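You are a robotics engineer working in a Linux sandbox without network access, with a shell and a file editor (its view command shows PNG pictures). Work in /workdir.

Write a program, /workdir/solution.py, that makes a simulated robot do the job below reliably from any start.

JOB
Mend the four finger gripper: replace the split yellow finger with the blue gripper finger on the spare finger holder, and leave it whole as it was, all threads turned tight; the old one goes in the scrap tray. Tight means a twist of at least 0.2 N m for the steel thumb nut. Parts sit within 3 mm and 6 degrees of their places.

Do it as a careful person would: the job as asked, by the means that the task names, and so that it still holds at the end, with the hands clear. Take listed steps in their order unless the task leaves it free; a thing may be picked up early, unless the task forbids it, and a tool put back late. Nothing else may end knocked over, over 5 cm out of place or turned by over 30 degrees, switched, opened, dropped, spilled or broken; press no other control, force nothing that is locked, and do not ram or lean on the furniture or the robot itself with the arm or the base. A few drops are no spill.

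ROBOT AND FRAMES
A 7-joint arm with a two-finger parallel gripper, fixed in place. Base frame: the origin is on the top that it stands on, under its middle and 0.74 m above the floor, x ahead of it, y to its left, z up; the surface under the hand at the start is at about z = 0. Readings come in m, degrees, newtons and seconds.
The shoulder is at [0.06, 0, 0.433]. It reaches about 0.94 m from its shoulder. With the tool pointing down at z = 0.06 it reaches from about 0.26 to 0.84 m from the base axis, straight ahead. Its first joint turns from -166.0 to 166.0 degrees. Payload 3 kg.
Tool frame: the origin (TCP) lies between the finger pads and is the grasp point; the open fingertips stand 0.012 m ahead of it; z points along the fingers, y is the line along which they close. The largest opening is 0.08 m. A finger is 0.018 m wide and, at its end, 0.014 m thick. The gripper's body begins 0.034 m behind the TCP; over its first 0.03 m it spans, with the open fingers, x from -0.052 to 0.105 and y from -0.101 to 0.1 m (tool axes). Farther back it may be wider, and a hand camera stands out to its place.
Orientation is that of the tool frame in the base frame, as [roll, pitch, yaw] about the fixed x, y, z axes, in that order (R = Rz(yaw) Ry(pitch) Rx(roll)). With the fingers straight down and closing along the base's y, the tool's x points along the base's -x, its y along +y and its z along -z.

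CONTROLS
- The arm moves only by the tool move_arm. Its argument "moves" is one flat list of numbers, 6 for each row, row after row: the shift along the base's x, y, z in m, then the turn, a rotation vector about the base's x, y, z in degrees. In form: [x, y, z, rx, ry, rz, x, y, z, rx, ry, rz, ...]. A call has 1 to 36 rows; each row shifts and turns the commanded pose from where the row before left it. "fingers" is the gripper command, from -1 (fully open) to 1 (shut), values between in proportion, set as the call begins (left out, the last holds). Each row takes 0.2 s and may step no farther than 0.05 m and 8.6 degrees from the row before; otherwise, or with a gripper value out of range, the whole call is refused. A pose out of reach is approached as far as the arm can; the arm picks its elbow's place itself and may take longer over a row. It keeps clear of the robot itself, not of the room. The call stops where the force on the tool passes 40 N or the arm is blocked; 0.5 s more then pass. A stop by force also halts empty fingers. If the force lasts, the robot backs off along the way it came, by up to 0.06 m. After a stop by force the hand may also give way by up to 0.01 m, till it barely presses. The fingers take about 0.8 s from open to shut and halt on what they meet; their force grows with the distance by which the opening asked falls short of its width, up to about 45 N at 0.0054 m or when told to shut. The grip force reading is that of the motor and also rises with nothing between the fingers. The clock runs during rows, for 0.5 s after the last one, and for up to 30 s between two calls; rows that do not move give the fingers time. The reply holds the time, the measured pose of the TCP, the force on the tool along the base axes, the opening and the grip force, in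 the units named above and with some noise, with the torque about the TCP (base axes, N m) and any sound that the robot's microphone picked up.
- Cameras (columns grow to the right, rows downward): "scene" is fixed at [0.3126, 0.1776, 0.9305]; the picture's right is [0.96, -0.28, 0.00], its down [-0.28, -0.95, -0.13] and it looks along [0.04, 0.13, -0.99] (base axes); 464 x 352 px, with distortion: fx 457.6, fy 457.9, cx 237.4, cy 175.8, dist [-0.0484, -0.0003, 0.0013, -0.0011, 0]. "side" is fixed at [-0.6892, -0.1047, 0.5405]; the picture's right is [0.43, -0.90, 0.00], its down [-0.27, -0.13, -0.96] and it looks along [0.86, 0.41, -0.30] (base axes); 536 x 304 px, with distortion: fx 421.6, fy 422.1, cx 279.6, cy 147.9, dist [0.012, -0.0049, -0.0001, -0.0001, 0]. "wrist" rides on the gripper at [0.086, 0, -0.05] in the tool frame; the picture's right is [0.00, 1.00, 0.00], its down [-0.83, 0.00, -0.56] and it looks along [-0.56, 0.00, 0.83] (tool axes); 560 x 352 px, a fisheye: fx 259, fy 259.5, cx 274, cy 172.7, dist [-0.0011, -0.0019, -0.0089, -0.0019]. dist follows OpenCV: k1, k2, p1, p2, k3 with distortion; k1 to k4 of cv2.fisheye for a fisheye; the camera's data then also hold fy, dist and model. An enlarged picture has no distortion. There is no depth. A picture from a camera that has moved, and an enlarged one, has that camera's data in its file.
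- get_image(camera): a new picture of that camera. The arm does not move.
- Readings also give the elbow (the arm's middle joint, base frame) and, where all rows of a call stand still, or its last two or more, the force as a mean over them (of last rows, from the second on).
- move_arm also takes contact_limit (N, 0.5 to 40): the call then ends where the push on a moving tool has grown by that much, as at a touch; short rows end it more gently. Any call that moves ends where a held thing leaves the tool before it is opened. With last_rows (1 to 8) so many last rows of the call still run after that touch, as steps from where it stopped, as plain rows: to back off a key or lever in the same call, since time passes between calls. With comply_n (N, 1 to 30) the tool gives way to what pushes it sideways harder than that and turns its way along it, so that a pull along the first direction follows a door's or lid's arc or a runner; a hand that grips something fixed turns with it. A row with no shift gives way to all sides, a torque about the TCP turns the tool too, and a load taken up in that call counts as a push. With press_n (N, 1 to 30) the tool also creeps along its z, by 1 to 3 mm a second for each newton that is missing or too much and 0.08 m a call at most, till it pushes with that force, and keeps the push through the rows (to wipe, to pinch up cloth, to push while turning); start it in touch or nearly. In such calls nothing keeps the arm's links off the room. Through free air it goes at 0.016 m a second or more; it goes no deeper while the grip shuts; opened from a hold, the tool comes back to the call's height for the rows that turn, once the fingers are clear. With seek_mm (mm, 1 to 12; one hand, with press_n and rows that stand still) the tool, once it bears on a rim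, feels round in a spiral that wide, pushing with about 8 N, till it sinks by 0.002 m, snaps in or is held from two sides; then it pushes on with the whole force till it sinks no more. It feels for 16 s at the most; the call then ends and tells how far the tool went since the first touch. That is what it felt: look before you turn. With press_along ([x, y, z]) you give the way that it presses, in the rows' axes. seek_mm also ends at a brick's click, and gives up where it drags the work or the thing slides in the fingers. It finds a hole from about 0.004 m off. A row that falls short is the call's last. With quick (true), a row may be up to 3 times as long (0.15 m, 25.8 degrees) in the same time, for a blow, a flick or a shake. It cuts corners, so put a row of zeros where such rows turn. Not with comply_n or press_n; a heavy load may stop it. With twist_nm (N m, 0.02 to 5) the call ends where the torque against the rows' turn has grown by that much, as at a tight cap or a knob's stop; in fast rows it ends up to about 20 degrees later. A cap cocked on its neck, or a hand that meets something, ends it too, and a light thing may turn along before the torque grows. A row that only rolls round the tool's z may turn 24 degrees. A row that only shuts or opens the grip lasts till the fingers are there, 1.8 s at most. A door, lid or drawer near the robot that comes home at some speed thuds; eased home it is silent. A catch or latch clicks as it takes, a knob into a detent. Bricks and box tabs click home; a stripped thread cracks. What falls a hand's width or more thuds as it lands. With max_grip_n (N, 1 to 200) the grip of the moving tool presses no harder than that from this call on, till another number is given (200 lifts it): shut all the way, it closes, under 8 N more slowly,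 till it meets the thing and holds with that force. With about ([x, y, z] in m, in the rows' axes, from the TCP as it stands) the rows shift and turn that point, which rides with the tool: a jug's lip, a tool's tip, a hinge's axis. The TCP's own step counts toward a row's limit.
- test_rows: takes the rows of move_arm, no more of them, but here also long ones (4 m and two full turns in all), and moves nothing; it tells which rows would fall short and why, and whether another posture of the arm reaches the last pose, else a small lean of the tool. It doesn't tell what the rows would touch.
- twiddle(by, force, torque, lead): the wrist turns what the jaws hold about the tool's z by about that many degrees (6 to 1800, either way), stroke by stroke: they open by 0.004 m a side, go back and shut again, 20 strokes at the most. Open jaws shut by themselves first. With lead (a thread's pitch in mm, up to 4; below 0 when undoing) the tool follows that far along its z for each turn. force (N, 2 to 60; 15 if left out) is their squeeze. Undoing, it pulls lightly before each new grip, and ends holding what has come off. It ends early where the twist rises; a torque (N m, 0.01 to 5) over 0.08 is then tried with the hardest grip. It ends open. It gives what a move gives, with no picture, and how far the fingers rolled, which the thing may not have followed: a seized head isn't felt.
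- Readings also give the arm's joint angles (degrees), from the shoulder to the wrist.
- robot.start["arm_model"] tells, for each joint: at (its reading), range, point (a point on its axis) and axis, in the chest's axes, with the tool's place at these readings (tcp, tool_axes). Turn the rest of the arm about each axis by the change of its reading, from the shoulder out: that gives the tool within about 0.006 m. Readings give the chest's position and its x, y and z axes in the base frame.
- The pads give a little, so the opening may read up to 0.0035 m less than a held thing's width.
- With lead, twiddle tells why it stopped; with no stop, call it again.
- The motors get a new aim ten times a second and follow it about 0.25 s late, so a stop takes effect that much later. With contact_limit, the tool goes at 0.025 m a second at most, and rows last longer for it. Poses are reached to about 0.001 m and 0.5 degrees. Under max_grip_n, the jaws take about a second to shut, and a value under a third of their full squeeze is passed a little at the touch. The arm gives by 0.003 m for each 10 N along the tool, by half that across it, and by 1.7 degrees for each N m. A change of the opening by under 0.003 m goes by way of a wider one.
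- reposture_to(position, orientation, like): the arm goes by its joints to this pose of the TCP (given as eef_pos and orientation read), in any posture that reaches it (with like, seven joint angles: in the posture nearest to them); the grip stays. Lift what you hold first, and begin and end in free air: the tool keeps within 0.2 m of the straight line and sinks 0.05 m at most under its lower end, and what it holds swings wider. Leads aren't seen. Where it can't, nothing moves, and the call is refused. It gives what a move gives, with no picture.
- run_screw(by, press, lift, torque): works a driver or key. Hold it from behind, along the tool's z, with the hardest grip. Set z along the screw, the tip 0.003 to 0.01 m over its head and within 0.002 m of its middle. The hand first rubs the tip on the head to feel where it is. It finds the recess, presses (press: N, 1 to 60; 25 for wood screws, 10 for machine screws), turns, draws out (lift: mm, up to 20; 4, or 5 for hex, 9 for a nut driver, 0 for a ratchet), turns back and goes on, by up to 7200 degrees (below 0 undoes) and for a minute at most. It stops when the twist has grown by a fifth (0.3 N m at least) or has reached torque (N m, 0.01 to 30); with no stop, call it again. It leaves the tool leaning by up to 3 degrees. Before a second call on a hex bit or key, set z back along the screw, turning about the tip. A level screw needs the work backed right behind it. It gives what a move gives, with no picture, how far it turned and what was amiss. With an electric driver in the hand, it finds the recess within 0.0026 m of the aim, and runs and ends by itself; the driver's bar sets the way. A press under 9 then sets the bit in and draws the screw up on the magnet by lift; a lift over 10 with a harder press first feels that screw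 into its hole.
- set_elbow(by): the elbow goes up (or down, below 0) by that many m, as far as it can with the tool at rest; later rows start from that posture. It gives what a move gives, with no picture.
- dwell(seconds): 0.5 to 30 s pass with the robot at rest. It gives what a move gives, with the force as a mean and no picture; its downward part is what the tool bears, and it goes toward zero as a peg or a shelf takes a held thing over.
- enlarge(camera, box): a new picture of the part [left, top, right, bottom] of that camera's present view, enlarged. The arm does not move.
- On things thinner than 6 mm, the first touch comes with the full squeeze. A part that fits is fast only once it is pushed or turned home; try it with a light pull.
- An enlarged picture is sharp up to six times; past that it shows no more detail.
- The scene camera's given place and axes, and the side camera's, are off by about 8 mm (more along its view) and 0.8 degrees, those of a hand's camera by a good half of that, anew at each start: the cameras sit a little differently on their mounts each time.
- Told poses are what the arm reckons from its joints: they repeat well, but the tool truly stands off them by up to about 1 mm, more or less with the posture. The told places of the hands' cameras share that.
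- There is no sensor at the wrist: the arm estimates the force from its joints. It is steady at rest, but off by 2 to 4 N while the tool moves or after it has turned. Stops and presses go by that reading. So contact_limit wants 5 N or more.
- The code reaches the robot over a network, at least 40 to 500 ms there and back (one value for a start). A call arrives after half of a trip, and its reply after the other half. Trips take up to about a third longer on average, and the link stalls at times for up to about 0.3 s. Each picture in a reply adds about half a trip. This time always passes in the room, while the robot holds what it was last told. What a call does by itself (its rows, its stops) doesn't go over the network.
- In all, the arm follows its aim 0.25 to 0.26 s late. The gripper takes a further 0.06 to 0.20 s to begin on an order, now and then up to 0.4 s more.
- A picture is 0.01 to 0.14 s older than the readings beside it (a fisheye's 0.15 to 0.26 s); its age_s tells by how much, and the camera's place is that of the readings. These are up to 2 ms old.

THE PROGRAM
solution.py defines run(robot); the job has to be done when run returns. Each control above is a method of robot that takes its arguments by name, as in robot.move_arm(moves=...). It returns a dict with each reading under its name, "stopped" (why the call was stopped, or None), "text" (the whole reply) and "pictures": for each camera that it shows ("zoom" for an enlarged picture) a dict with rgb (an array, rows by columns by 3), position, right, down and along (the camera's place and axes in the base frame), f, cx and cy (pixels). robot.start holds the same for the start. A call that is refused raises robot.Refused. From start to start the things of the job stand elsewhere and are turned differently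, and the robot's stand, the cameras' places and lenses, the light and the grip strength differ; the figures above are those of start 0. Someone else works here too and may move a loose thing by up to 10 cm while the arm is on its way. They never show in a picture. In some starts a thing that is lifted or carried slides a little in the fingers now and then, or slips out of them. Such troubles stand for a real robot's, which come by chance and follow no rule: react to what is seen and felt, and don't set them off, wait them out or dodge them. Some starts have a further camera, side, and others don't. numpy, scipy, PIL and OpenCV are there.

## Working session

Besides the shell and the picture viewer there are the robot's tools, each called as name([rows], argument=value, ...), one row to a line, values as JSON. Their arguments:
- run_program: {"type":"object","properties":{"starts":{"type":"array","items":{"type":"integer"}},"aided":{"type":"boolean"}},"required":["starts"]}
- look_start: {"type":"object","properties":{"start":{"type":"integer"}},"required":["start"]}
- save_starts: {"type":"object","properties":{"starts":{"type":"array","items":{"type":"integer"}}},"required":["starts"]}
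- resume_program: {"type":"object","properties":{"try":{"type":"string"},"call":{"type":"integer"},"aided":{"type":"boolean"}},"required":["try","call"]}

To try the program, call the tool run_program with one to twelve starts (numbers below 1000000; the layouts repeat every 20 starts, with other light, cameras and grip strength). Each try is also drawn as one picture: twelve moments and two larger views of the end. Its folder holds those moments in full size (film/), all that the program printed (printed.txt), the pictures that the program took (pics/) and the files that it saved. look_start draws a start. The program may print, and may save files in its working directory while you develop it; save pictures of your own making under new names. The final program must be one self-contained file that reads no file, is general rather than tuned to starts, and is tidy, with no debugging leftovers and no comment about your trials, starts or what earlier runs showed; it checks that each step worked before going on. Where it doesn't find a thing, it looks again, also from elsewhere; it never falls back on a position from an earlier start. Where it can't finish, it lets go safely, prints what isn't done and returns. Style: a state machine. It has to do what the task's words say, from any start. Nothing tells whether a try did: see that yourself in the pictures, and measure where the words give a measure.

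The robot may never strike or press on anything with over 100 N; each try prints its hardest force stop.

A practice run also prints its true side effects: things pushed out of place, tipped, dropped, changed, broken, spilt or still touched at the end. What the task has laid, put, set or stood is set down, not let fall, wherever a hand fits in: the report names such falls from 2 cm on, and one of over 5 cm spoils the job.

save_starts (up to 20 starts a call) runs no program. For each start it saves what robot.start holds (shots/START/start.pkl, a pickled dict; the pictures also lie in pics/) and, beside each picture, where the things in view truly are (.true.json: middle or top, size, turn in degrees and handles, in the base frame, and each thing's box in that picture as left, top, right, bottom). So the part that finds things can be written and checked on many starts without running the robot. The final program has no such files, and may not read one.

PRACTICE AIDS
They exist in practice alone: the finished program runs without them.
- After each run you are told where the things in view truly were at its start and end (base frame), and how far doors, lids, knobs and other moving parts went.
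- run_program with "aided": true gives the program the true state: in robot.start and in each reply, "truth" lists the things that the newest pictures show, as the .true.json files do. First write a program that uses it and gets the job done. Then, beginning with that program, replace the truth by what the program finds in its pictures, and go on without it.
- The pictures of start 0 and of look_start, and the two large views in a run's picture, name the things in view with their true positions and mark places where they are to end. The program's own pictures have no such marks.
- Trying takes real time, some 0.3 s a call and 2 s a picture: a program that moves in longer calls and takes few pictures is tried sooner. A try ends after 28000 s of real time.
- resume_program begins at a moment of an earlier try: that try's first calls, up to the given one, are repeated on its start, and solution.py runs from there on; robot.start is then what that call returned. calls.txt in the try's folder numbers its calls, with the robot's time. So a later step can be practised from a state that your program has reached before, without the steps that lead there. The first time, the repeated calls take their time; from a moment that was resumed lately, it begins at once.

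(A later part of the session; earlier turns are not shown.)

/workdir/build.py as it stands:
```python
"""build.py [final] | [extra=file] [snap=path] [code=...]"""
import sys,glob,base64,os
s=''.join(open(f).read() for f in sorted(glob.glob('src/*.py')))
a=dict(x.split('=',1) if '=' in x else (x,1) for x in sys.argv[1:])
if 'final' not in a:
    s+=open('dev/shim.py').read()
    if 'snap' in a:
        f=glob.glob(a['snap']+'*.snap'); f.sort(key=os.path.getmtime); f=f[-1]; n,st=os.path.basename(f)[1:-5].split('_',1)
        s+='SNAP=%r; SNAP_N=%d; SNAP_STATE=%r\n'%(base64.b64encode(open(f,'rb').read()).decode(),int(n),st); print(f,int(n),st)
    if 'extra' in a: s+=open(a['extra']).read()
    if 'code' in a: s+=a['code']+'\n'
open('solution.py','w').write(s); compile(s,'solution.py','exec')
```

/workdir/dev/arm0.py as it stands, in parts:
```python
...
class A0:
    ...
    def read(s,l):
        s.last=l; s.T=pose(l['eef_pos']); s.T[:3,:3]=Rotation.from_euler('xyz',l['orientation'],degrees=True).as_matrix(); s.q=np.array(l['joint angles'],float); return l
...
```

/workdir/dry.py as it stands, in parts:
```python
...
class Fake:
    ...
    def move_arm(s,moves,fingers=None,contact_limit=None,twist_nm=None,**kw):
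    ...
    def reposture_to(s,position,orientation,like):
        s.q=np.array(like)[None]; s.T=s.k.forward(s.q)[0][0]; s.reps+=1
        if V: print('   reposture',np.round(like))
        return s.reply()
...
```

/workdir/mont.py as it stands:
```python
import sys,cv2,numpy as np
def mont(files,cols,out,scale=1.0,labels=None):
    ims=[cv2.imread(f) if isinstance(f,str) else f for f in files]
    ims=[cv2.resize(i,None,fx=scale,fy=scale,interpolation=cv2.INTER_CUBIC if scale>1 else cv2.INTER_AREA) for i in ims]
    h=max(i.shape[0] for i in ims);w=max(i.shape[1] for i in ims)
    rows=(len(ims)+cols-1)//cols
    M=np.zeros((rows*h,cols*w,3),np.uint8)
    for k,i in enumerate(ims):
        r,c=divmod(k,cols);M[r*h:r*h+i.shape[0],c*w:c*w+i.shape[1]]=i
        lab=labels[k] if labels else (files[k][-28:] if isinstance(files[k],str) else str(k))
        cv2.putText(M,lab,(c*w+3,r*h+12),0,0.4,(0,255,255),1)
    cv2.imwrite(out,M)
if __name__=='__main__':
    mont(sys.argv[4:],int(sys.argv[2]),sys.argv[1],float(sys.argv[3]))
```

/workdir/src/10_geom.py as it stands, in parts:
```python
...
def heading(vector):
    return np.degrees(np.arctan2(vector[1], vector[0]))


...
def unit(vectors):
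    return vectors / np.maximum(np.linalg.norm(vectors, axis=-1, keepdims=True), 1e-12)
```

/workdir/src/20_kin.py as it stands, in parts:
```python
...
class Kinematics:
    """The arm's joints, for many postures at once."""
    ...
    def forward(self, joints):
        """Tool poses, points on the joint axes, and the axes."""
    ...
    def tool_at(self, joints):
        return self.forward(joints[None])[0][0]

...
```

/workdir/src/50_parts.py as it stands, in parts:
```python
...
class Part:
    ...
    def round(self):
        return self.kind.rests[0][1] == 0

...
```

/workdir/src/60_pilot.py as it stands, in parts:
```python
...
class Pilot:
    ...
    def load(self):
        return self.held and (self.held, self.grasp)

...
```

```bash
cd /workdir; cat > t53.py <<'EOF'
import sys,re,glob,pickle
exec(''.join(open(f).read() for f in sorted(glob.glob('src/*.py'))))
np.set_printoptions(precision=0,suppress=True,linewidth=200)
st=pickle.load(open('shots/0/start.pkl','rb')); m=Kinematics(st)
def show(A,B,n):
    js=np.linspace(A,B,n+1); T,P,ax=m.forward(js)
    for j,t,p,a in zip(js,T,P,ax):
        # distance of TCP to forearm and upper arm and base column
        def seg(a,b,x): s=np.clip((x-a)@(b-a)/((b-a)@(b-a)),0,1); return np.linalg.norm(a+s*(b-a)-x)
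        x=t[:3,3]
        print(j,x*1000,'lean %.0f'%np.degrees(np.arccos(-t[2,2])),'up',t[2,:3]*100,'yaw %.0f'%heading(t[:3,0]),'fore %.0f upper %.0f col %.0f'%(1000*seg(p[3],p[4],x),1000*seg(p[1],p[3],x),1000*seg(p[1],p[1]*[1,1,0],x)))
    print()
show([99,-44,-57,158,111,-16,67],[57,0,-19,131,-1,55,-39],5)
show([74,-31,-34,161,122,-15,76],[57,0,-19,131,-1,55,-39],5)
show([98,13,-82,134,69,62,25],[99,-44,-57,159,109,-16,69],6)
show([93,-38,-55,156,110,-21,53],[-2,-22,62,154,-58,28,-65],7)
show([93,-38,-55,156,110,-21,53],[1,-23,34,152,-152,-23,-53],9)
show([97,-2,-43,166,114,-4,75],[94,-39,-56,156,108,-22,55],3)
show([97,-2,-43,166,114,-4,75],[95,-46,-58,162,87,-8,53],3)
EOF
python3 t53.py
```

```text
[ 99. -44. -57. 158. 111. -16.  67.] [369. 229. 341.] lean 44 up [ 57. -40. -72.] yaw 23 fore 225 upper 396 col 385
[ 91. -35. -49. 153.  89.  -2.  46.] [444. 270. 416.] lean 56 up [ 80.  21. -57.] yaw 89 fore 225 upper 470 col 469
[ 82. -26. -42. 147.  66.  12.  25.] [464. 317. 461.] lean 55 up [ 42.  71. -57.] yaw 143 fore 225 upper 514 col 514
[ 74. -18. -34. 142.  44.  27.   3.] [455. 351. 452.] lean 43 up [-10.  67. -73.] yaw 177 fore 225 upper 529 col 529
[ 65.  -9. -27. 136.  21.  41. -18.] [445. 348. 401.] lean 22 up [-23.  29. -93.] yaw -141 fore 225 upper 519 col 519
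[ 57.   0. -19. 131.  -1.  55. -39.] [449. 301. 344.] lean 6 up [  9.   6. -99.] yaw -102 fore 225 upper 499 col 492

[ 74. -31. -34. 161. 122. -15.  76.] [369. 169. 335.] lean 36 up [ 51. -30. -81.] yaw 10 fore 225 upper 365 col 352
[ 71. -25. -31. 155.  97.  -1.  53.] [440. 231. 385.] lean 47 up [ 72.  17. -68.] yaw 72 fore 225 upper 448 col 445
[ 67. -19. -28. 149.  73.  13.  30.] [463. 297. 415.] lean 48 up [ 44.  60. -67.] yaw 130 fore 225 upper 501 col 501
[ 64. -12. -25. 143.  48.  27.   7.] [454. 341. 409.] lean 38 up [ -0.  62. -78.] yaw 171 fore 225 upper 522 col 521
[ 60.  -6. -22. 137.  24.  41. -16.] [442. 343. 377.] lean 20 up [-17.  30. -94.] yaw -144 fore 225 upper 516 col 513
[ 57.   0. -19. 131.  -1.  55. -39.] [449. 301. 344.] lean 6 up [  9.   6. -99.] yaw -102 fore 225 upper 499 col 492

[ 98.  13. -82. 134.  69.  62.  25.] [513. 251. 340.] lean 43 up [ 60.  33. -73.] yaw 135 fore 225 upper 520 col 518
[ 98.   4. -78. 138.  76.  49.  32.] [512. 264. 339.] lean 49 up [ 69.  30. -66.] yaw 121 fore 225 upper 529 col 524
[ 98.  -6. -74. 142.  82.  36.  40.] [502. 270. 339.] lean 52 up [ 77.  20. -61.] yaw 102 fore 225 upper 526 col 518
[ 98. -16. -70. 146.  89.  23.  47.] [482. 269. 338.] lean 53 up [ 80.   4. -60.] yaw 79 fore 225 upper 509 col 500
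[ 99. -25. -65. 151.  96.  10.  54.] [451. 262. 337.] lean 52 up [ 78. -13. -62.] yaw 55 fore 225 upper 480 col 470
[ 99. -34. -61. 155. 102.  -3.  62.] [412. 248. 336.] lean 49 up [ 70. -28. -66.] yaw 36 fore 225 upper 441 col 431
[ 99. -44. -57. 159. 109. -16.  69.] [367. 228. 336.] lean 44 up [ 57. -40. -72.] yaw 24 fore 225 upper 394 col 382

[ 93. -38. -55. 156. 110. -21.  53.] [407. 178. 341.] lean 38 up [ 61.  -9. -79.] yaw 40 fore 225 upper 400 col 390
[ 79. -36. -38. 156.  86. -14.  36.] [458. 210. 437.] lean 52 up [ 59.  53. -61.] yaw 101 fore 225 upper 450 col 450
[ 66. -33. -22. 155.  62.  -7.  19.] [458. 261. 513.] lean 59 up [  2.  86. -52.] yaw 137 fore 225 upper 482 col 482
[ 52. -31.  -5. 155.  38.   0.   2.] [426. 320. 538.] lean 56 up [-60.  57. -56.] yaw 170 fore 225 upper 497 col 497
[ 39. -29.  12. 155.  14.   7. -14.] [386. 366. 509.] lean 47 up [-72.  -9. -69.] yaw -124 fore 225 upper 496 col 496
[ 25. -27.  29. 155. -10.  14. -31.] [357. 382. 446.] lean 38 up [-26. -56. -79.] yaw -80 fore 225 upper 484 col 484
[ 12. -24.  45. 154. -34.  21. -48.] [342. 371. 379.] lean 38 up [ 38. -49. -79.] yaw -51 fore 225 upper 469 col 466
[ -2. -22.  62. 154. -58.  28. -65.] [341. 348. 327.] lean 47 up [ 74.   3. -68.] yaw -2 fore 225 upper 460 col 447

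[ 93. -38. -55. 156. 110. -21.  53.] [407. 178. 341.] lean 38 up [ 61.  -9. -79.] yaw 40 fore 225 upper 400 col 390
[ 83. -36. -45. 156.  81. -21.  41.] [482. 171. 428.] lean 51 up [ 57.  53. -63.] yaw 92 fore 225 upper 455 col 455
[ 73. -35. -35. 155.  52. -21.  29.] [513. 191. 529.] lean 64 up [  4.  90. -43.] yaw 121 fore 225 upper 501 col 501
[ 62. -33. -25. 155.  23. -22.  18.] [500. 239. 610.] lean 74 up [-61.  75. -27.] yaw 138 fore 225 upper 528 col 531
[ 52. -31. -15. 154.  -6. -22.   6.] [454. 302. 645.] lean 78 up [-97.  15. -20.] yaw -174 fore 225 upper 535 col 540
[ 42. -30.  -6. 154. -36. -22.  -6.] [396. 358. 623.] lean 75 up [-81. -53. -26.] yaw -61 fore 225 upper 524 col 527
[ 32. -28.   4. 153. -65. -22. -18.] [343. 385. 555.] lean 65 up [-26. -87. -42.] yaw -40 fore 225 upper 493 col 493
[ 21. -26.  14. 153. -94. -23. -29.] [308. 368. 465.] lean 52 up [ 31. -72. -62.] yaw -17 fore 225 upper 445 col 445
[  11.  -25.   24.  152. -123.  -23.  -41.] [295. 309. 384.] lean 37 up [ 56. -23. -80.] yaw 24 fore 225 upper 392 col 389
[   1.  -23.   34.  152. -152.  -23.  -53.] [307. 226. 334.] lean 26 up [ 37.  25. -90.] yaw 68 fore 225 upper 349 col 334

[ 97.  -2. -43. 166. 114.  -4.  75.] [290. 167. 197.] lean 14 up [ 24.  -0. -97.] yaw 44 fore 225 upper 369 col 284
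[ 96. -14. -47. 163. 112. -10.  68.] [330. 192. 248.] lean 23 up [ 39.  -4. -92.] yaw 44 fore 225 upper 380 col 331
[ 95. -27. -52. 159. 110. -16.  62.] [371. 195. 299.] lean 31 up [ 51.  -7. -85.] yaw 43 fore 225 upper 391 col 367
[ 94. -39. -56. 156. 108. -22.  55.] [410. 177. 342.] lean 38 up [ 61. -10. -79.] yaw 39 fore 225 upper 403 col 392

[ 97.  -2. -43. 166. 114.  -4.  75.] [290. 167. 197.] lean 14 up [ 24.  -0. -97.] yaw 44 fore 225 upper 369 col 284
[ 96. -17. -48. 165. 105.  -5.  68.] [323. 208. 246.] lean 26 up [ 43.  -8. -90.] yaw 52 fore 225 upper 384 col 335
[ 96. -31. -53. 163.  96.  -7.  60.] [358. 231. 299.] lean 39 up [ 62.  -9. -78.] yaw 58 fore 225 upper 400 col 377
[ 95. -46. -58. 162.  87.  -8.  53.] [395. 236. 351.] lean 52 up [ 79.  -3. -62.] yaw 66 fore 225 upper 418 col 410
```

```bash
cd /workdir; cat > dev/x8.py <<'EOF'
def run(robot):
    m=Kinematics(robot.start); log=[]
    r=robot.move_arm(moves=[0,0,0.03,0,0,0]*6); cur=np.array(r["joint angles"])
    def go(j):
        nonlocal cur
        j=np.array(j,float); T=m.tool_at(j); o=Rotation.from_matrix(T[:3,:3]).as_euler('xyz',degrees=True); a=cur.copy()
        try:
            r=robot.reposture_to(position=T[:3,3].tolist(),orientation=o.tolist(),like=j.tolist()); cur=np.array(r['joint angles'])
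            log.append((a,j,cur.copy(),r['t'])); return True
        except robot.Refused as e:
            log.append((a,j,None,None)); return False
    def walk(B):
        out=[]
        def part(A,B,depth):
            if go(B): out.append(str(depth)); return True
            if np.abs(B-A).max()<4: out.append('X'); return False
            M=(A+B)/2
            return part(A,M,depth+1) and part(M,B,depth+1)
        A=cur.copy(); part(A,np.array(B,float),0); print(A.round(),'->',B,''.join(out),np.abs(cur-B).max().round())
    Ps=[[95,10,-78,134,67,59,26],[99,-44,-57,159,109,-16,69],[57,0,-19,131,-1,55,-39],[73,-31,-33,161,121,-14,77],[57,0,-19,131,-1,55,-39],[94,-39,-56,156,108,-22,55],
        [-2,-22,62,154,-58,28,-65],[1,-23,34,152,-152,-23,-53],[9,-28,16,161,-142,-22,-99],[56,-1,-36,135,41,60,38],[9,-28,16,161,-142,-22,-99],[2,0,31,133,5,52,65],[85,-32,-50,158,126,-6,69],[33,-10,-6,147,22,34,46]]
    for B in Ps: walk(B)
    pickle.dump(log,open('log.pkl','wb'))
EOF
python3 build.py extra=dev/x8.py
```

```text
(no output)
```

resume_program(try="042_start104", call=119)

```text
start 104: the program ran to its end; ended at 428 s after 85 calls; force stops 0; side effects: mend nut0 is still touched; picture: runs/046_start104/film.png
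truly, at the start (base frame, m): blue gripper finger middle [0.332, 0.247, 0.115], turned 135.0 degrees; blue gripper finger middle [0.335, 0.348, 0.049], turned 76.0 degrees; blue gripper finger middle [0.368, 0.212, 0.115], turned -45.0 degrees; blue gripper finger middle [0.339, 0.184, 0.115], turned -45.0 degrees; retainer plate middle [0.336, 0.216, 0.076], turned -135.0 degrees; red spacer middle [0.288, 0.168, 0.085], turned -135.0 degrees; steel thumb nut middle [0.384, 0.264, 0.097], turned -135.0 degrees; steel thumb nut middle [0.288, 0.168, 0.097], turned -135.0 degrees; split yellow finger middle [0.304, 0.219, 0.115], turned 135.0 degrees; mend scrap top [0.555, 0.407, 0.004], turned -135.0 degrees; gripper leaflet middle [0.483, 0.043, 0.133], turned -132.0 degrees; scrap tray middle [0.555, 0.407, 0.015], turned -135.0 degrees; stock carton middle [0.76, 0.216, 0.035], turned -138.0 degrees; stock carton middle [0.804, 0.26, 0.025], turned -133.0 degrees
truly, at the end (base frame, m): blue gripper finger middle [0.332, 0.248, 0.115], turned 135.0 degrees; blue gripper finger middle [0.335, 0.348, 0.049], turned 76.0 degrees; blue gripper finger middle [0.368, 0.212, 0.115], turned -45.0 degrees; blue gripper finger middle [0.339, 0.184, 0.115], turned -45.0 degrees; retainer plate middle [0.336, 0.216, 0.076], turned -135.0 degrees; red spacer middle [0.384, 0.264, 0.085], turned -134.0 degrees; red spacer middle [0.288, 0.168, 0.085], turned -135.0 degrees; steel thumb nut middle [0.475, 0.232, 0.326], turned 125.0 degrees; steel thumb nut middle [0.288, 0.168, 0.097], turned -135.0 degrees; split yellow finger middle [0.304, 0.219, 0.115], turned 135.0 degrees; mend scrap top [0.555, 0.407, 0.004], turned -135.0 degrees; gripper leaflet middle [0.483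, 0.043, 0.133], turned -132.0 degrees; scrap tray middle [0.555, 0.407, 0.015], turned -135.0 degrees; stock carton middle [0.76, 0.216, 0.035], turned -138.0 degrees
[ 67.  -6. -24. 142. -13.  56. -28.] -> [95, 10, -78, 134, 67, 59, 26] 0 3.0
[ 97.  13. -81. 134.  69.  62.  25.] -> [99, -44, -57, 159, 109, -16, 69] 122 1.0
[ 98. -43. -56. 159. 109. -15.  70.] -> [57, 0, -19, 131, -1, 55, -39] 3321 11.0
[ 68.   0. -30. 131.  -1.  55. -39.] -> [73, -31, -33, 161, 121, -14, 77] 1233 1.0
[ 74. -31. -34. 161. 122. -14.  76.] -> [57, 0, -19, 131, -1, 55, -39] 3321 6.0
[ 63.  -0. -25. 131.  -1.  55. -39.] -> [94, -39, -56, 156, 108, -22, 55] 1233 3.0
[ 93. -38. -55. 155. 111. -21.  52.] -> [-2, -22, 62, 154, -58, 28, -65] 34421 2.0
[ -0. -21.  60. 154. -59.  29. -64.] -> [1, -23, 34, 152, -152, -23, -53] 11 1.0
[   0.  -23.   35.  152. -151.  -23.  -54.] -> [9, -28, 16, 161, -142, -22, -99] 0 0.0
[   9.  -28.   16.  161. -142.  -22.  -99.] -> [56, -1, -36, 135, 41, 60, 38] 344331 6.0
[ 50.  -1. -30. 135.  41.  60.  38.] -> [9, -28, 16, 161, -142, -22, -99] 13333 1.0
[   8.  -28.   16.  161. -141.  -22. -100.] -> [2, 0, 31, 133, 5, 52, 65] 2331 8.0
[ 10.   0.  23. 133.   5.  52.  65.] -> [85, -32, -50, 158, 126, -6, 69] 122 1.0
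[ 85. -32. -49. 158. 125.  -6.  70.] -> [33, -10, -6, 147, 22, 34, 46] 221 1.0
```

```bash
cd /workdir; cat > t54.py <<'EOF'
import sys,re,glob,pickle
exec(''.join(open(f).read() for f in sorted(glob.glob('src/*.py'))))
np.set_printoptions(precision=0,suppress=True,linewidth=200)
st=pickle.load(open('shots/0/start.pkl','rb')); m=Kinematics(st)
log=pickle.load(open('runs/046_start104/log.pkl','rb'))
out=[]
for a,b,c,t in log:
    js=np.linspace(a,b,41); T=m.forward(js)[0]; R=T[:,:3,:3]; P=T[:,:3,3]
    rot=np.degrees(Rotation.from_matrix(R[-1]@R[0].T).magnitude())
    up=R[:,2,:]; t0=np.degrees(np.arccos(np.clip(up@up[0],-1,1)))
    d=unit(P[-1]-P[0]); s_=np.clip((P-P[0])@d,0,np.linalg.norm(P[-1]-P[0])); dev=np.linalg.norm(P-P[0]-s_[:,None]*d,axis=1).max()
    out.append((c is not None,np.abs(a-b).max(),rot,t0.max(),t0[-1],dev*1000,1000*np.linalg.norm(P[-1]-P[0]),1000*(P[-1,2]-P[0,2]),a[5],b[5],a[4],b[4],a[6],b[6]))
print('ok dj rot maxtilt endtilt dev dist dz j6a j6b j5a j5b j7a j7b')
for o in sorted(out,key=lambda o:(o[0],o[1])): print(o[0],np.array(o[1:]))
EOF
python3 t54.py
```

```text
ok dj rot maxtilt endtilt dev dist dz j6a j6b j5a j5b j7a j7b
False [  21.   43.   24.   24.    4.   78.   34.  -12.   -2. -117.  -96.  -85.  -65.]
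False [ 24.  43.  34.  34.   5.  84.  72. -13.  -9.  93.  69.  36.  23.]
False [ 25.  57.  39.  39.  10. 133. -83.  -2. -22.  83. 108.  30.  55.]
False [ 28.  61.  46.  46.   8. 131.  88. -15.   2. 109.  82.  70.  42.]
False [ 30.  62.  37.  37.   9. 123. -53.   4. -14.  91. 121.  48.  77.]
False [ 31.  63.  38.  38.   9. 126.  60. -14.   3. 122.  91.  76.  47.]
False [ 41.  44.  30.  30.   3. 124.  -5.  25. -16.  90. 109.  47.  69.]
False [  42.   78.   42.   42.    8.   93.   23.   -3.   15. -104.  -68.  -60.  -18.]
False [ 42.  85.  63.  63.  21. 180. 157. -21.  -9. 111.  69.  52.  23.]
False [ 45.  85.  43.  43.  18. 108.   2.  -2.  19. -95. -50. -65. -31.]
False [ 45.  85.  42.  42.  17. 108.  -3.  19.  -1. -51. -96. -30. -65.]
False [  45.   85.   45.   45.   19.  166.  -71.   -1.  -22.  -97. -142.  -64.  -99.]
False [  46.   85.   45.   45.   19.  166.   73.  -22.   -2. -142.  -96.  -99.  -65.]
False [ 52.  69.  47.  47.  12. 129.  77.  -6.  14. 125.  74.  70.  58.]
False [ 55. 120.  74.  74.  29. 185. 118. -15.  20. 109.  54.  70.  15.]
False [  55.  114.   63.   63.   36.  197. -111.   16.  -22.   53.  108.    8.   55.]
False [ 60. 124.  60.  60.  29. 191. -72.  21. -14.  61. 121.  19.  77.]
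False [  60.   74.   46.   46.   32.  176. -110.   23.   -6.   66.  126.   67.   69.]
False [ 61. 125.  62.  62.  30. 193.  79. -14.  20. 122.  60.  76.  18.]
False [ 78.  88.  43.  43.  22. 150.  -4.  62. -16.  69. 109.  25.  69.]
False [  83.  156.   64.   64.   33.  227.   69.  -22.   15. -141.  -68. -100.  -18.]
False [ 85. 169.  90.  90.  78. 253. 189. -21.   4. 111.  27.  52.  -6.]
False [  91.  169.   60.   60.   64.  241.  -75.   19.  -22.  -51. -142.  -30.  -99.]
False [  91.  169.   60.   59.   65.  240.   74.  -22.   19. -142.  -50.  -99.  -31.]
False [  93.   68.   28.   28.   24.  128.    6.   29.  -23.  -59. -152.  -64.  -53.]
False [103. 129.  55.  51.  56.  98.  23.  -6.  34. 125.  22.  70.  46.]
False [109. 147.  49.  34. 118. 130.  -2.  55. -22.  -1. 108. -39.  55.]
False [110. 140.  76.  42. 116. 111.   9. -15.  55. 109.  -1.  70. -39.]
False [121. 133.  48.  37. 102. 114. -11.  52.  -6.   5. 126.  65.  69.]
False [122. 123.  43.  35.  72. 152.  -6.  55. -14.  -1. 121. -39.  77.]
False [123. 123.  64.  35.  78. 151.   6. -14.  55. 122.  -1.  76. -39.]
False [ 165.   61.   66.   29.   82.  190.    1.  -22.   52. -141.    5. -100.   65.]
False [169.  49.  90.  12. 219. 185. -16. -21.  28. 111. -58.  52. -65.]
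False [ 183.   54.   60.   21.   93.  184.   11.  -22.   60. -142.   41.  -99.   38.]
False [ 183.   54.   54.   21.   95.  184.  -12.   60.  -22.   41. -142.   38.  -99.]
True [  11.   21.   12.   12.    1.   38.   15.   -6.   -2. -105.  -96.  -76.  -65.]
True [  11.   21.   12.   12.    1.   41.   19.  -12.   -7. -117. -107.  -85.  -73.]
True [ 13.  28.  20.  20.   2.  74. -44. -12. -22.  95. 108.  43.  55.]
True [ 13.  29.  20.  20.   3.  60. -39.  -2. -12.  83.  94.  30.  43.]
True [ 14.  22.  17.  17.   1.  44.  39. -13. -12.  93.  79.  36.  30.]
True [ 14.  30.  24.  24.   2.  74.  47. -15.  -6. 109.  95.  70.  56.]
True [ 14.  21.  17.  17.   2.  40.  33. -12.  -9.  83.  69.  27.  23.]
True [15. 31. 24. 24.  2. 58. 41. -5.  2. 95. 82. 57. 42.]
True [ 15.  32.  19.  19.   2.  56. -25.   4.  -5.  91. 106.  48.  63.]
True [ 15.  31.  20.  20.   2.  69.  32. -14.  -5. 122. 106.  76.  62.]
True [ 16.  31.  19.  19.   2.  67. -28.  -5. -14. 107. 121.  61.  77.]
True [ 16.  32.  20.  20.   2.  58.  27.  -5.   3. 105.  91.  63.  47.]
True [ 21.  40.  22.  22.   2.  40.   5.   6.  15. -87. -68. -38. -18.]
True [ 21.  42.  33.  33.   5. 100.  84. -21. -15. 111.  90.  52.  38.]
True [21. 23. 15. 15.  1. 52. -3. 25.  4. 90. 99. 47. 58.]
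True [  21.   39.   22.   22.    2.   55.   18.   -3.    6. -104.  -86.  -60.  -38.]
True [ 22.  43.  24.  24.   5.  63.  13.  -2.   9. -95. -73. -65. -48.]
True [ 22.  42.  22.  22.   4.  50.  10.  19.   9. -51. -73. -30. -48.]
True [ 22.  21.  16.  16.   1.  73.  -2.   6. -16.  99. 109.  60.  69.]
True [  22.   43.   24.   24.    5.   79.  -34.   -1.  -12.  -97. -119.  -64.  -82.]
True [  23.   42.   25.   25.    5.   92.   39.  -22.  -12. -142. -119.  -99.  -82.]
True [ 23.  43.  22.  22.   5.  50. -12.   8.  19. -73. -50. -48. -31.]
True [ 23.  43.  23.  23.   4.  63. -14.   9.  -1. -73. -96. -48. -65.]
True [  25.   42.   24.   24.    6.   92.  -37.  -12.  -22. -117. -142.  -84.  -99.]
True [ 26.  35.  27.  27.   4.  87.  51.  -6.   4. 125.  99.  70.  64.]
True [ 26.  34.  23.  23.   3.  44.  26.   4.  14. 100.  74.  64.  58.]
True [28. 60. 42. 42. 10. 63. 29.  2. 20. 81. 54. 43. 15.]
True [ 28.  57.  36.  36.  11.  78. -28.  16.  -3.  53.  81.   8.  32.]
True [ 30.  62.  35.  35.   8.  76. -18.  21.   3.  61.  91.  19.  48.]
True [ 30.  37.  23.  23.  11.  60. -23.  23.   8.  66.  96.  67.  68.]
True [30. 62. 35. 35.  8. 77. 19.  4. 20. 90. 60. 48. 18.]
True [ 31.  39.  31.  31.   9. 129. -86.   9.  -6.  95. 126.  68.  69.]
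True [39. 46. 21. 21. 12. 35.  1. 62. 23. 69. 89. 25. 47.]
True [ 41.  85.  67.  67.  23. 120.  32.  -9.   4.  68.  27.  24.  -6.]
True [  41.   77.   40.   40.   10.  144.   47.  -22.   -4. -141. -104. -100.  -59.]
True [  45.   26.   10.   10.    2.   35.   -1.  -23.  -22. -151. -142.  -54.  -99.]
True [  46.   36.    5.    5.   17.   18.   17.   29.    3.  -59. -106.  -64.  -59.]
True [  47.   36.   25.   25.    7.  130.  -11.    3.  -23. -105. -152.  -59.  -53.]
True [ 52.  66.  37.  37.  13.  54. -54.  15.  34.  74.  22.  58.  46.]
True [ 54. 107.  46.  46.  36. 117. 109.  55.  16.  -1.  54. -39.   8.]
True [  56.  111.   45.   45.   29.  116. -110.   21.   55.   55.   -1.   15.  -39.]
True [ 60.  70.  43.  43.  26. 101.  98.  52.  23.   5.  66.  65.  67.]
True [ 61. 118.  40.  40.  33.  78. -74.  20.  55.  60.  -1.  19. -39.]
True [ 61. 118.  40.  40.  33.  71.  66.  55.  21.  -1.  60. -39.  19.]
True [ 80. 136.  32.  32.  25. 133.  27.  56.  59. -13.  67. -28.  26.]
True [ 82. 149.  43.  40.  39.  77. -69.  16.  52. -69.   5. -17.  65.]
True [  84.  166.   97.   97.   42.  216. -205.    3.   28.   26.  -58.   -6.  -65.]
True [ 91. 155.  54.  54.  57.  89. -63.  19.  60. -50.  41. -31.  38.]
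True [ 91. 156.  54.  53.  57.  90.  63.  60.  19.  41. -51.  38. -30.]
```

```bash
cd /workdir; cat > t54.py <<'EOF'
import pickle,numpy as np
log=pickle.load(open('runs/046_start104/log.pkl','rb'))
out=[];prev=None;ref=0
for a,b,c,t in log:
    if c is None: ref+=1; continue
    if prev: out.append((np.abs(a-c).max(),t-prev,ref))
    prev=t; ref=0
print([(round(a),round(b,1),r) for a,b,r in sorted(out)])
EOF
python3 t54.py; grep -A1 -B1 reposture_to runs/042_start104/moves.txt | awk '{t=$2; if($3=="reposture_to") printf "%.1f ", t-p; p=t}'
```

```text
[(10, 1.6, 1), (11, 1.3, 0), (12, 1.7, 1), (13, 1.7, 1), (14, 1.4, 0), (14, 2.5, 3), (15, 1.4, 0), (15, 1.4, 0), (16, 1.4, 0), (16, 1.8, 1), (16, 1.3, 0), (16, 2.3, 3), (18, 3.0, 3), (19, 1.9, 1), (20, 1.9, 1), (21, 1.5, 0), (21, 1.6, 0), (21, 1.9, 1), (22, 2.2, 2), (22, 2.0, 1), (24, 1.6, 0), (24, 1.7, 0), (24, 1.6, 0), (25, 2.7, 3), (25, 2.6, 2), (26, 2.0, 0), (28, 2.3, 0), (29, 2.2, 1), (30, 2.6, 0), (30, 2.7, 1), (30, 2.6, 1), (30, 2.5, 0), (37, 2.4, 1), (41, 3.3, 2), (41, 3.2, 0), (45, 2.1, 0), (46, 2.3, 0), (46, 2.4, 1), (52, 2.3, 0), (54, 3.2, 1), (56, 2.9, 0), (61, 2.9, 0), (61, 2.9, 1), (62, 3.2, 1), (82, 3.6, 0), (86, 4.8, 0), (91, 3.6, 0), (92, 4.1, 1)]
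1.9 3.8 1.8 2.3 2.9 1.8 1.5 2.7 2.1 2.0 5.4 2.1 1.9 6.0 2.0 1.9 6.5 1.6 2.0 2.2 2.1 5.1 1.7 1.8 4.0 1.8 
```

```bash
cd /workdir; sed -n '/insert far spacer/,/release far spacer/p' runs/042_start111/printed.txt | cut -c1-140 | head -60; grep -n "STUD\b\|^SPACER\|^NUT\|_Z" src/30_shapes.py
```

```text
[613 t1242 cpu59] insert far spacer -> [383.7 263.7  84.9] yaw 45.0 tilt 0.0
   fit locate_in_hand [615] q 1.00 [-0.1  0.9 -0.6] [-0.4 -0.1 -0.3]
   fit seat_offset [615] q 0.94 [-0.   0.6  0.1] [0.  0.  0.3]
   touch 624 at [383.7 264.3 103.2] for 100.4 slide
   touch 627 at [384.  264.1 103.2] for 100.2 slide
   touch 630 at [384.5 263.9 103.2] for 100.3 slide
   touch 633 at [384.5 263.8 103.2] for 100.2 slide
   touch 636 at [384.1 264.  103.4] for 100.2 slide
   touch 639 at [384.  263.9 103.1] for 100.4 slide
   touch 642 at [384.3 264.3 103.4] for 100.1 slide
   touch 645 at [384.  265.3 103.3] for 100.5 slide
   touch 648 at [383.7 264.8 103.2] for 100.4 slide
   touch 651 at [383.4 264.5 103.6] for 100.3 slide
   touch 654 at [383.8 264.1 103.3] for 100.6 slide
   touch 657 at [383.9 264.  103.3] for 100.4 slide
   touch 660 at [384.3 263.9 103. ] for 100.3 slide
   touch 663 at [385.1 264.1 103.4] for 100.1 slide
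   touch 666 at [385.1 264.2 103.2] for 100.5 slide
   touch 668 at [385.2 264.8 103.4] for 100.2 slide
   touch 670 at [384.5 265.5 103.2] for 100.4 slide
   touch 672 at [384.2 265.3 103.3] for 100.2 slide
   touch 675 at [383.5 264.9 103.3] for 100.4 slide
   touch 679 at [383.8 264.6 103.3] for 100.4 slide
   touch 682 at [384.1 264.  103.5] for 100.3 slide
   touch 684 at [384.  263.9 105.7] for 100.5 slide
   touch 686 at [384.8 263.6 104.2] for 102.8 slide
   touch 689 at [384.9 263.7 103.4] for 101.2 slide
   touch 692 at [385.1 263.9 103.4] for 100.4 slide
   touch 695 at [385.1 264.  103.2] for 100.5 slide
insert: the far spacer does not go in
[695 t1367 cpu59] recover far spacer 
[696 t1373 cpu59] carry far spacer 
[697 t1376 cpu60] insert far spacer -> [383.7 263.7  84.9] yaw 45.0 tilt 0.0
   fit locate_in_hand [699] q 0.98 [-0.  0. -0.] [-0.2 -0.2 -0.2]
   fit seat_offset [699] q 0.73 [0.  0.6 0.1] [0.  0.  0.3]
   touch 710 at [384.4 264.1  95.4] for 90.2 insert
[710 t1396 cpu60] release far spacer 
98:POCKET_Z, BODY_Z, PLATE_Z, SPACER_Z, NUT_Z, STUD_Z = 0.066, 0.072, 0.076, 0.085, 0.0975, 0.103
111:    solids = [level(block, 0.05, BODY_Z), level(bar, 0.05, BODY_Z), level(circle(0.04, count=12), 0, 0.05),
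114:    return Shape(solids, [level(loop, BODY_Z) for loop in [outline, *pockets]])
134:BODY_TOP = Shape([level(outline, BODY_Z - 0.001, 0.08) for outline in cross_outline(0.102, 0.006)[1:]])
135:STUD = Shape([level(circle(0.004, count=12), BODY_Z, STUD_Z)], [level(circle(0.003, count=12), STUD_Z)],
137:NUT = Shape([level(circle(0.013, count=12), -0.0025, 0.0075), level(circle(0.008, count=12), -0.0075, 0)],
140:SPACER = Shape([level(circle(0.0101, count=12), -0.005, 0.005)],
```

```bash
cd /workdir; cat dev/ov.py | head -60; cat t25.py; grep -n -B8 -A22 "plate does not go in" runs/042_start113/printed.txt | cut -c1-150; grep -n -B4 -A6 "q 0.00" runs/042_start111/printed.txt | cut -c1-150
```

```text
import pickle,glob,sys,time,json
from mont import mont
for f in sorted(glob.glob('src/*.py')): exec(open(f).read())
np.set_printoptions(precision=4,suppress=True,linewidth=200)
L=lambda f:pickle.load(open(f,'rb'))
def truth(s):
    th={}
    for f in sorted(glob.glob(f'shots/{s%20}/pics/*.true.json')):
        for t in json.load(open(f))['things']:
            th[(t['name'],tuple(t.get('centre',t.get('top'))))]=t
    return th
def true_base(s): return yawed(45,[np.array(k[1]) for k in truth(s) if k[0]=='retainer plate'][0]*[1,1,0])
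def draw(v,things,screens=(),k=2,wire=(),crop=None):
    im=cv2.resize(np.ascontiguousarray(v.rgb[...,::-1]),None,fx=k,fy=k,interpolation=cv2.INTER_CUBIC)
    if things:
        P,T=visible_edges(v,things,screens)
        for p in v.project(P): cv2.circle(im,tuple(int(x) for x in np.round(((p+0.5)*k-0.5)*8)),8,(255,0,255),-1,cv2.LINE_AA,3)
    for sh,pl in wire:
        for c in sh.corners:
            h=cv2.convexHull(np.round((v.project(apply(pl,c))+0.5)*k).astype(np.int32)); cv2.polylines(im,[h],True,(0,255,255),1,cv2.LINE_AA)
    if crop:
        c=((v.project(P).min(0)+v.project(P).max(0))/2*k).astype(int); x,y=np.clip(c-crop//2,0,np.maximum(np.array(im.shape[1::-1])-crop,0)); im=im[y:y+crop,x:x+crop]
    return im
def classes(m):
    im=np.zeros(m['table'].shape+(3,),np.uint8)
    for n,c in dict(table=(60,140,60),blue=(255,100,0),red=(0,0,255),yellow=(0,220,255),plain=(140,140,140)).items(): im[m[n]]=c
    return im
def LV(f):
    v=object.__new__(View); v.__dict__.update(L(f)); v.screens=jaws(v.tool,v.opening); return v
def SN(path):
    src=open('dev/shim.py').read(); g=globals(); g['PX']=None
    exec(src[src.index('def restore'):src.index('class Halt')],g)
    return restore(open(sorted(glob.glob(path+'*.snap'))[-1],'rb').read())
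exec(open('dev/ov.py').read())
d=sys.argv[1]; ims=[cv2.resize(LV(f'{d}/v{int(n):04d}.pkl').rgb[...,::-1].copy(),None,fx=1,fy=1) for n in sys.argv[2:]]
H=max(i.shape[0] for i in ims); ims=[cv2.copyMakeBorder(i,0,H-i.shape[0],0,560-i.shape[1],0) for i in ims]
while len(ims)%3: ims.append(ims[0]*0)
cv2.imwrite('v/a.png',np.vstack([np.hstack(ims[i:i+3]) for i in range(0,len(ims),3)]))
103-   fit confirm [429] q 0.86 [ 0.6 -0.8  1.5] [ 0.6 -0.4  0.1]
104-[429 t808 cpu43] reach retainer plate 
105-   fit confirm [435] q 0.72 [-0.4  0.2  0. ] [ 0.   0.  -0.1]
106-   fit confirm [438] q 0.76 [ 0.4 -0.4  0. ] [-0.  -0.   0.1]
107-[440 t828 cpu44] lift retainer plate 
108-[443 t832 cpu44] carry retainer plate 
109-[444 t837 cpu45] insert retainer plate -> [335.7 286.5  75.8] yaw 44.9 tilt 0.0
110-   fit locate_in_hand [446] q 0.86 [ 0.4 -0.1 -0.7] [-0.2  0.  -0.2]
111:insert: the retainer plate does not go in
112-[447 t840 cpu45] recover retainer plate 
113-[448 t842 cpu45] carry retainer plate 
114-[449 t846 cpu45] set_down retainer plate -> [251.2 399.3   3.8] yaw 45.0 tilt 0.0
115-   fit locate_in_hand [451] q 0.93 [-0.  0.  0.] [ 0.  -0.1  0. ]
116-   touch 455 at [297.7 446.   14.5] for 7.3 set_down
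117-[455 t854 cpu45] release retainer plate 
118-   fit confirm [460] q 0.76 [0.2 1.4 0. ] [ 0.   0.  -0.1]
119-[460 t860 cpu45] reach retainer plate 
120-   fit confirm [465] q 0.74 [0.3 0.4 0. ] [-0.  -0.   0.1]
121-   fit confirm [468] q 0.74 [ 0.3 -0.5  0. ] [-0.  -0.   0.1]
122-[470 t872 cpu46] lift retainer plate 
123-[473 t877 cpu46] carry retainer plate 
124-[474 t882 cpu47] insert retainer plate -> [335.7 286.5  75.8] yaw 44.9 tilt 0.0
125-   fit locate_in_hand [476] q 0.88 [ 0.5 -0.2 -0.7] [-0.3  0.1 -0.1]
126-   touch 542 at [381.4 332.4  86.1] for 83.9 slide
127-   touch 545 at [381.  332.1  85.9] for 80.2 insert
128-[545 t951 cpu49] release retainer plate 
129-   fit confirm [550] q 0.83 [-0.7 -0.1 -0.1] [ 0.2 -0.   0.1]
130-[550 t956 cpu49] reach far spacer 
131-   fit confirm [555] q 0.99 [-0.2 -0.2  0. ] [ 0. -0.  0.]
132-   fit confirm [558] q 0.87 [0.2 0.3 0. ] [ 0. -0.  0.]
133-[560 t970 cpu50] lift far spacer 
296-S0.45 -0.45 S0.45 S0.45 [880 t1808 cpu70] release near thumb nut 
297-   fit confirm [885] q 0.94 [-0.1 -0.3  0.3] [0.1 0.  0. ]
298-[885 t1814 cpu71] reach far thumb nut 
299-   fit confirm [891] q 0.73 [0.5 0.1 0. ] [ 0.  -0.  -0.1]
300:   fit confirm [894] q 0.00 [-0.7  0.4  0. ] [ 0. -0. -0.]
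301-[894 t1832 cpu72] search  
302-   recognise far thumb nut [900, 903] [399.7 315.6   7.5] 1.59 [399.6 312.8   8.3] yaw -0.6 tilt 0.4
303-[903 t1852 cpu73] reach far thumb nut 
304-   fit confirm [908] q 0.68 [-1.1 -0.5  0. ] [-0.  -0.   0.2]
305-   fit confirm [911] q 0.62 [-0.   0.6  0. ] [-0. -0. -0.]
306-[913 t1874 cpu75] lift far thumb nut 
```

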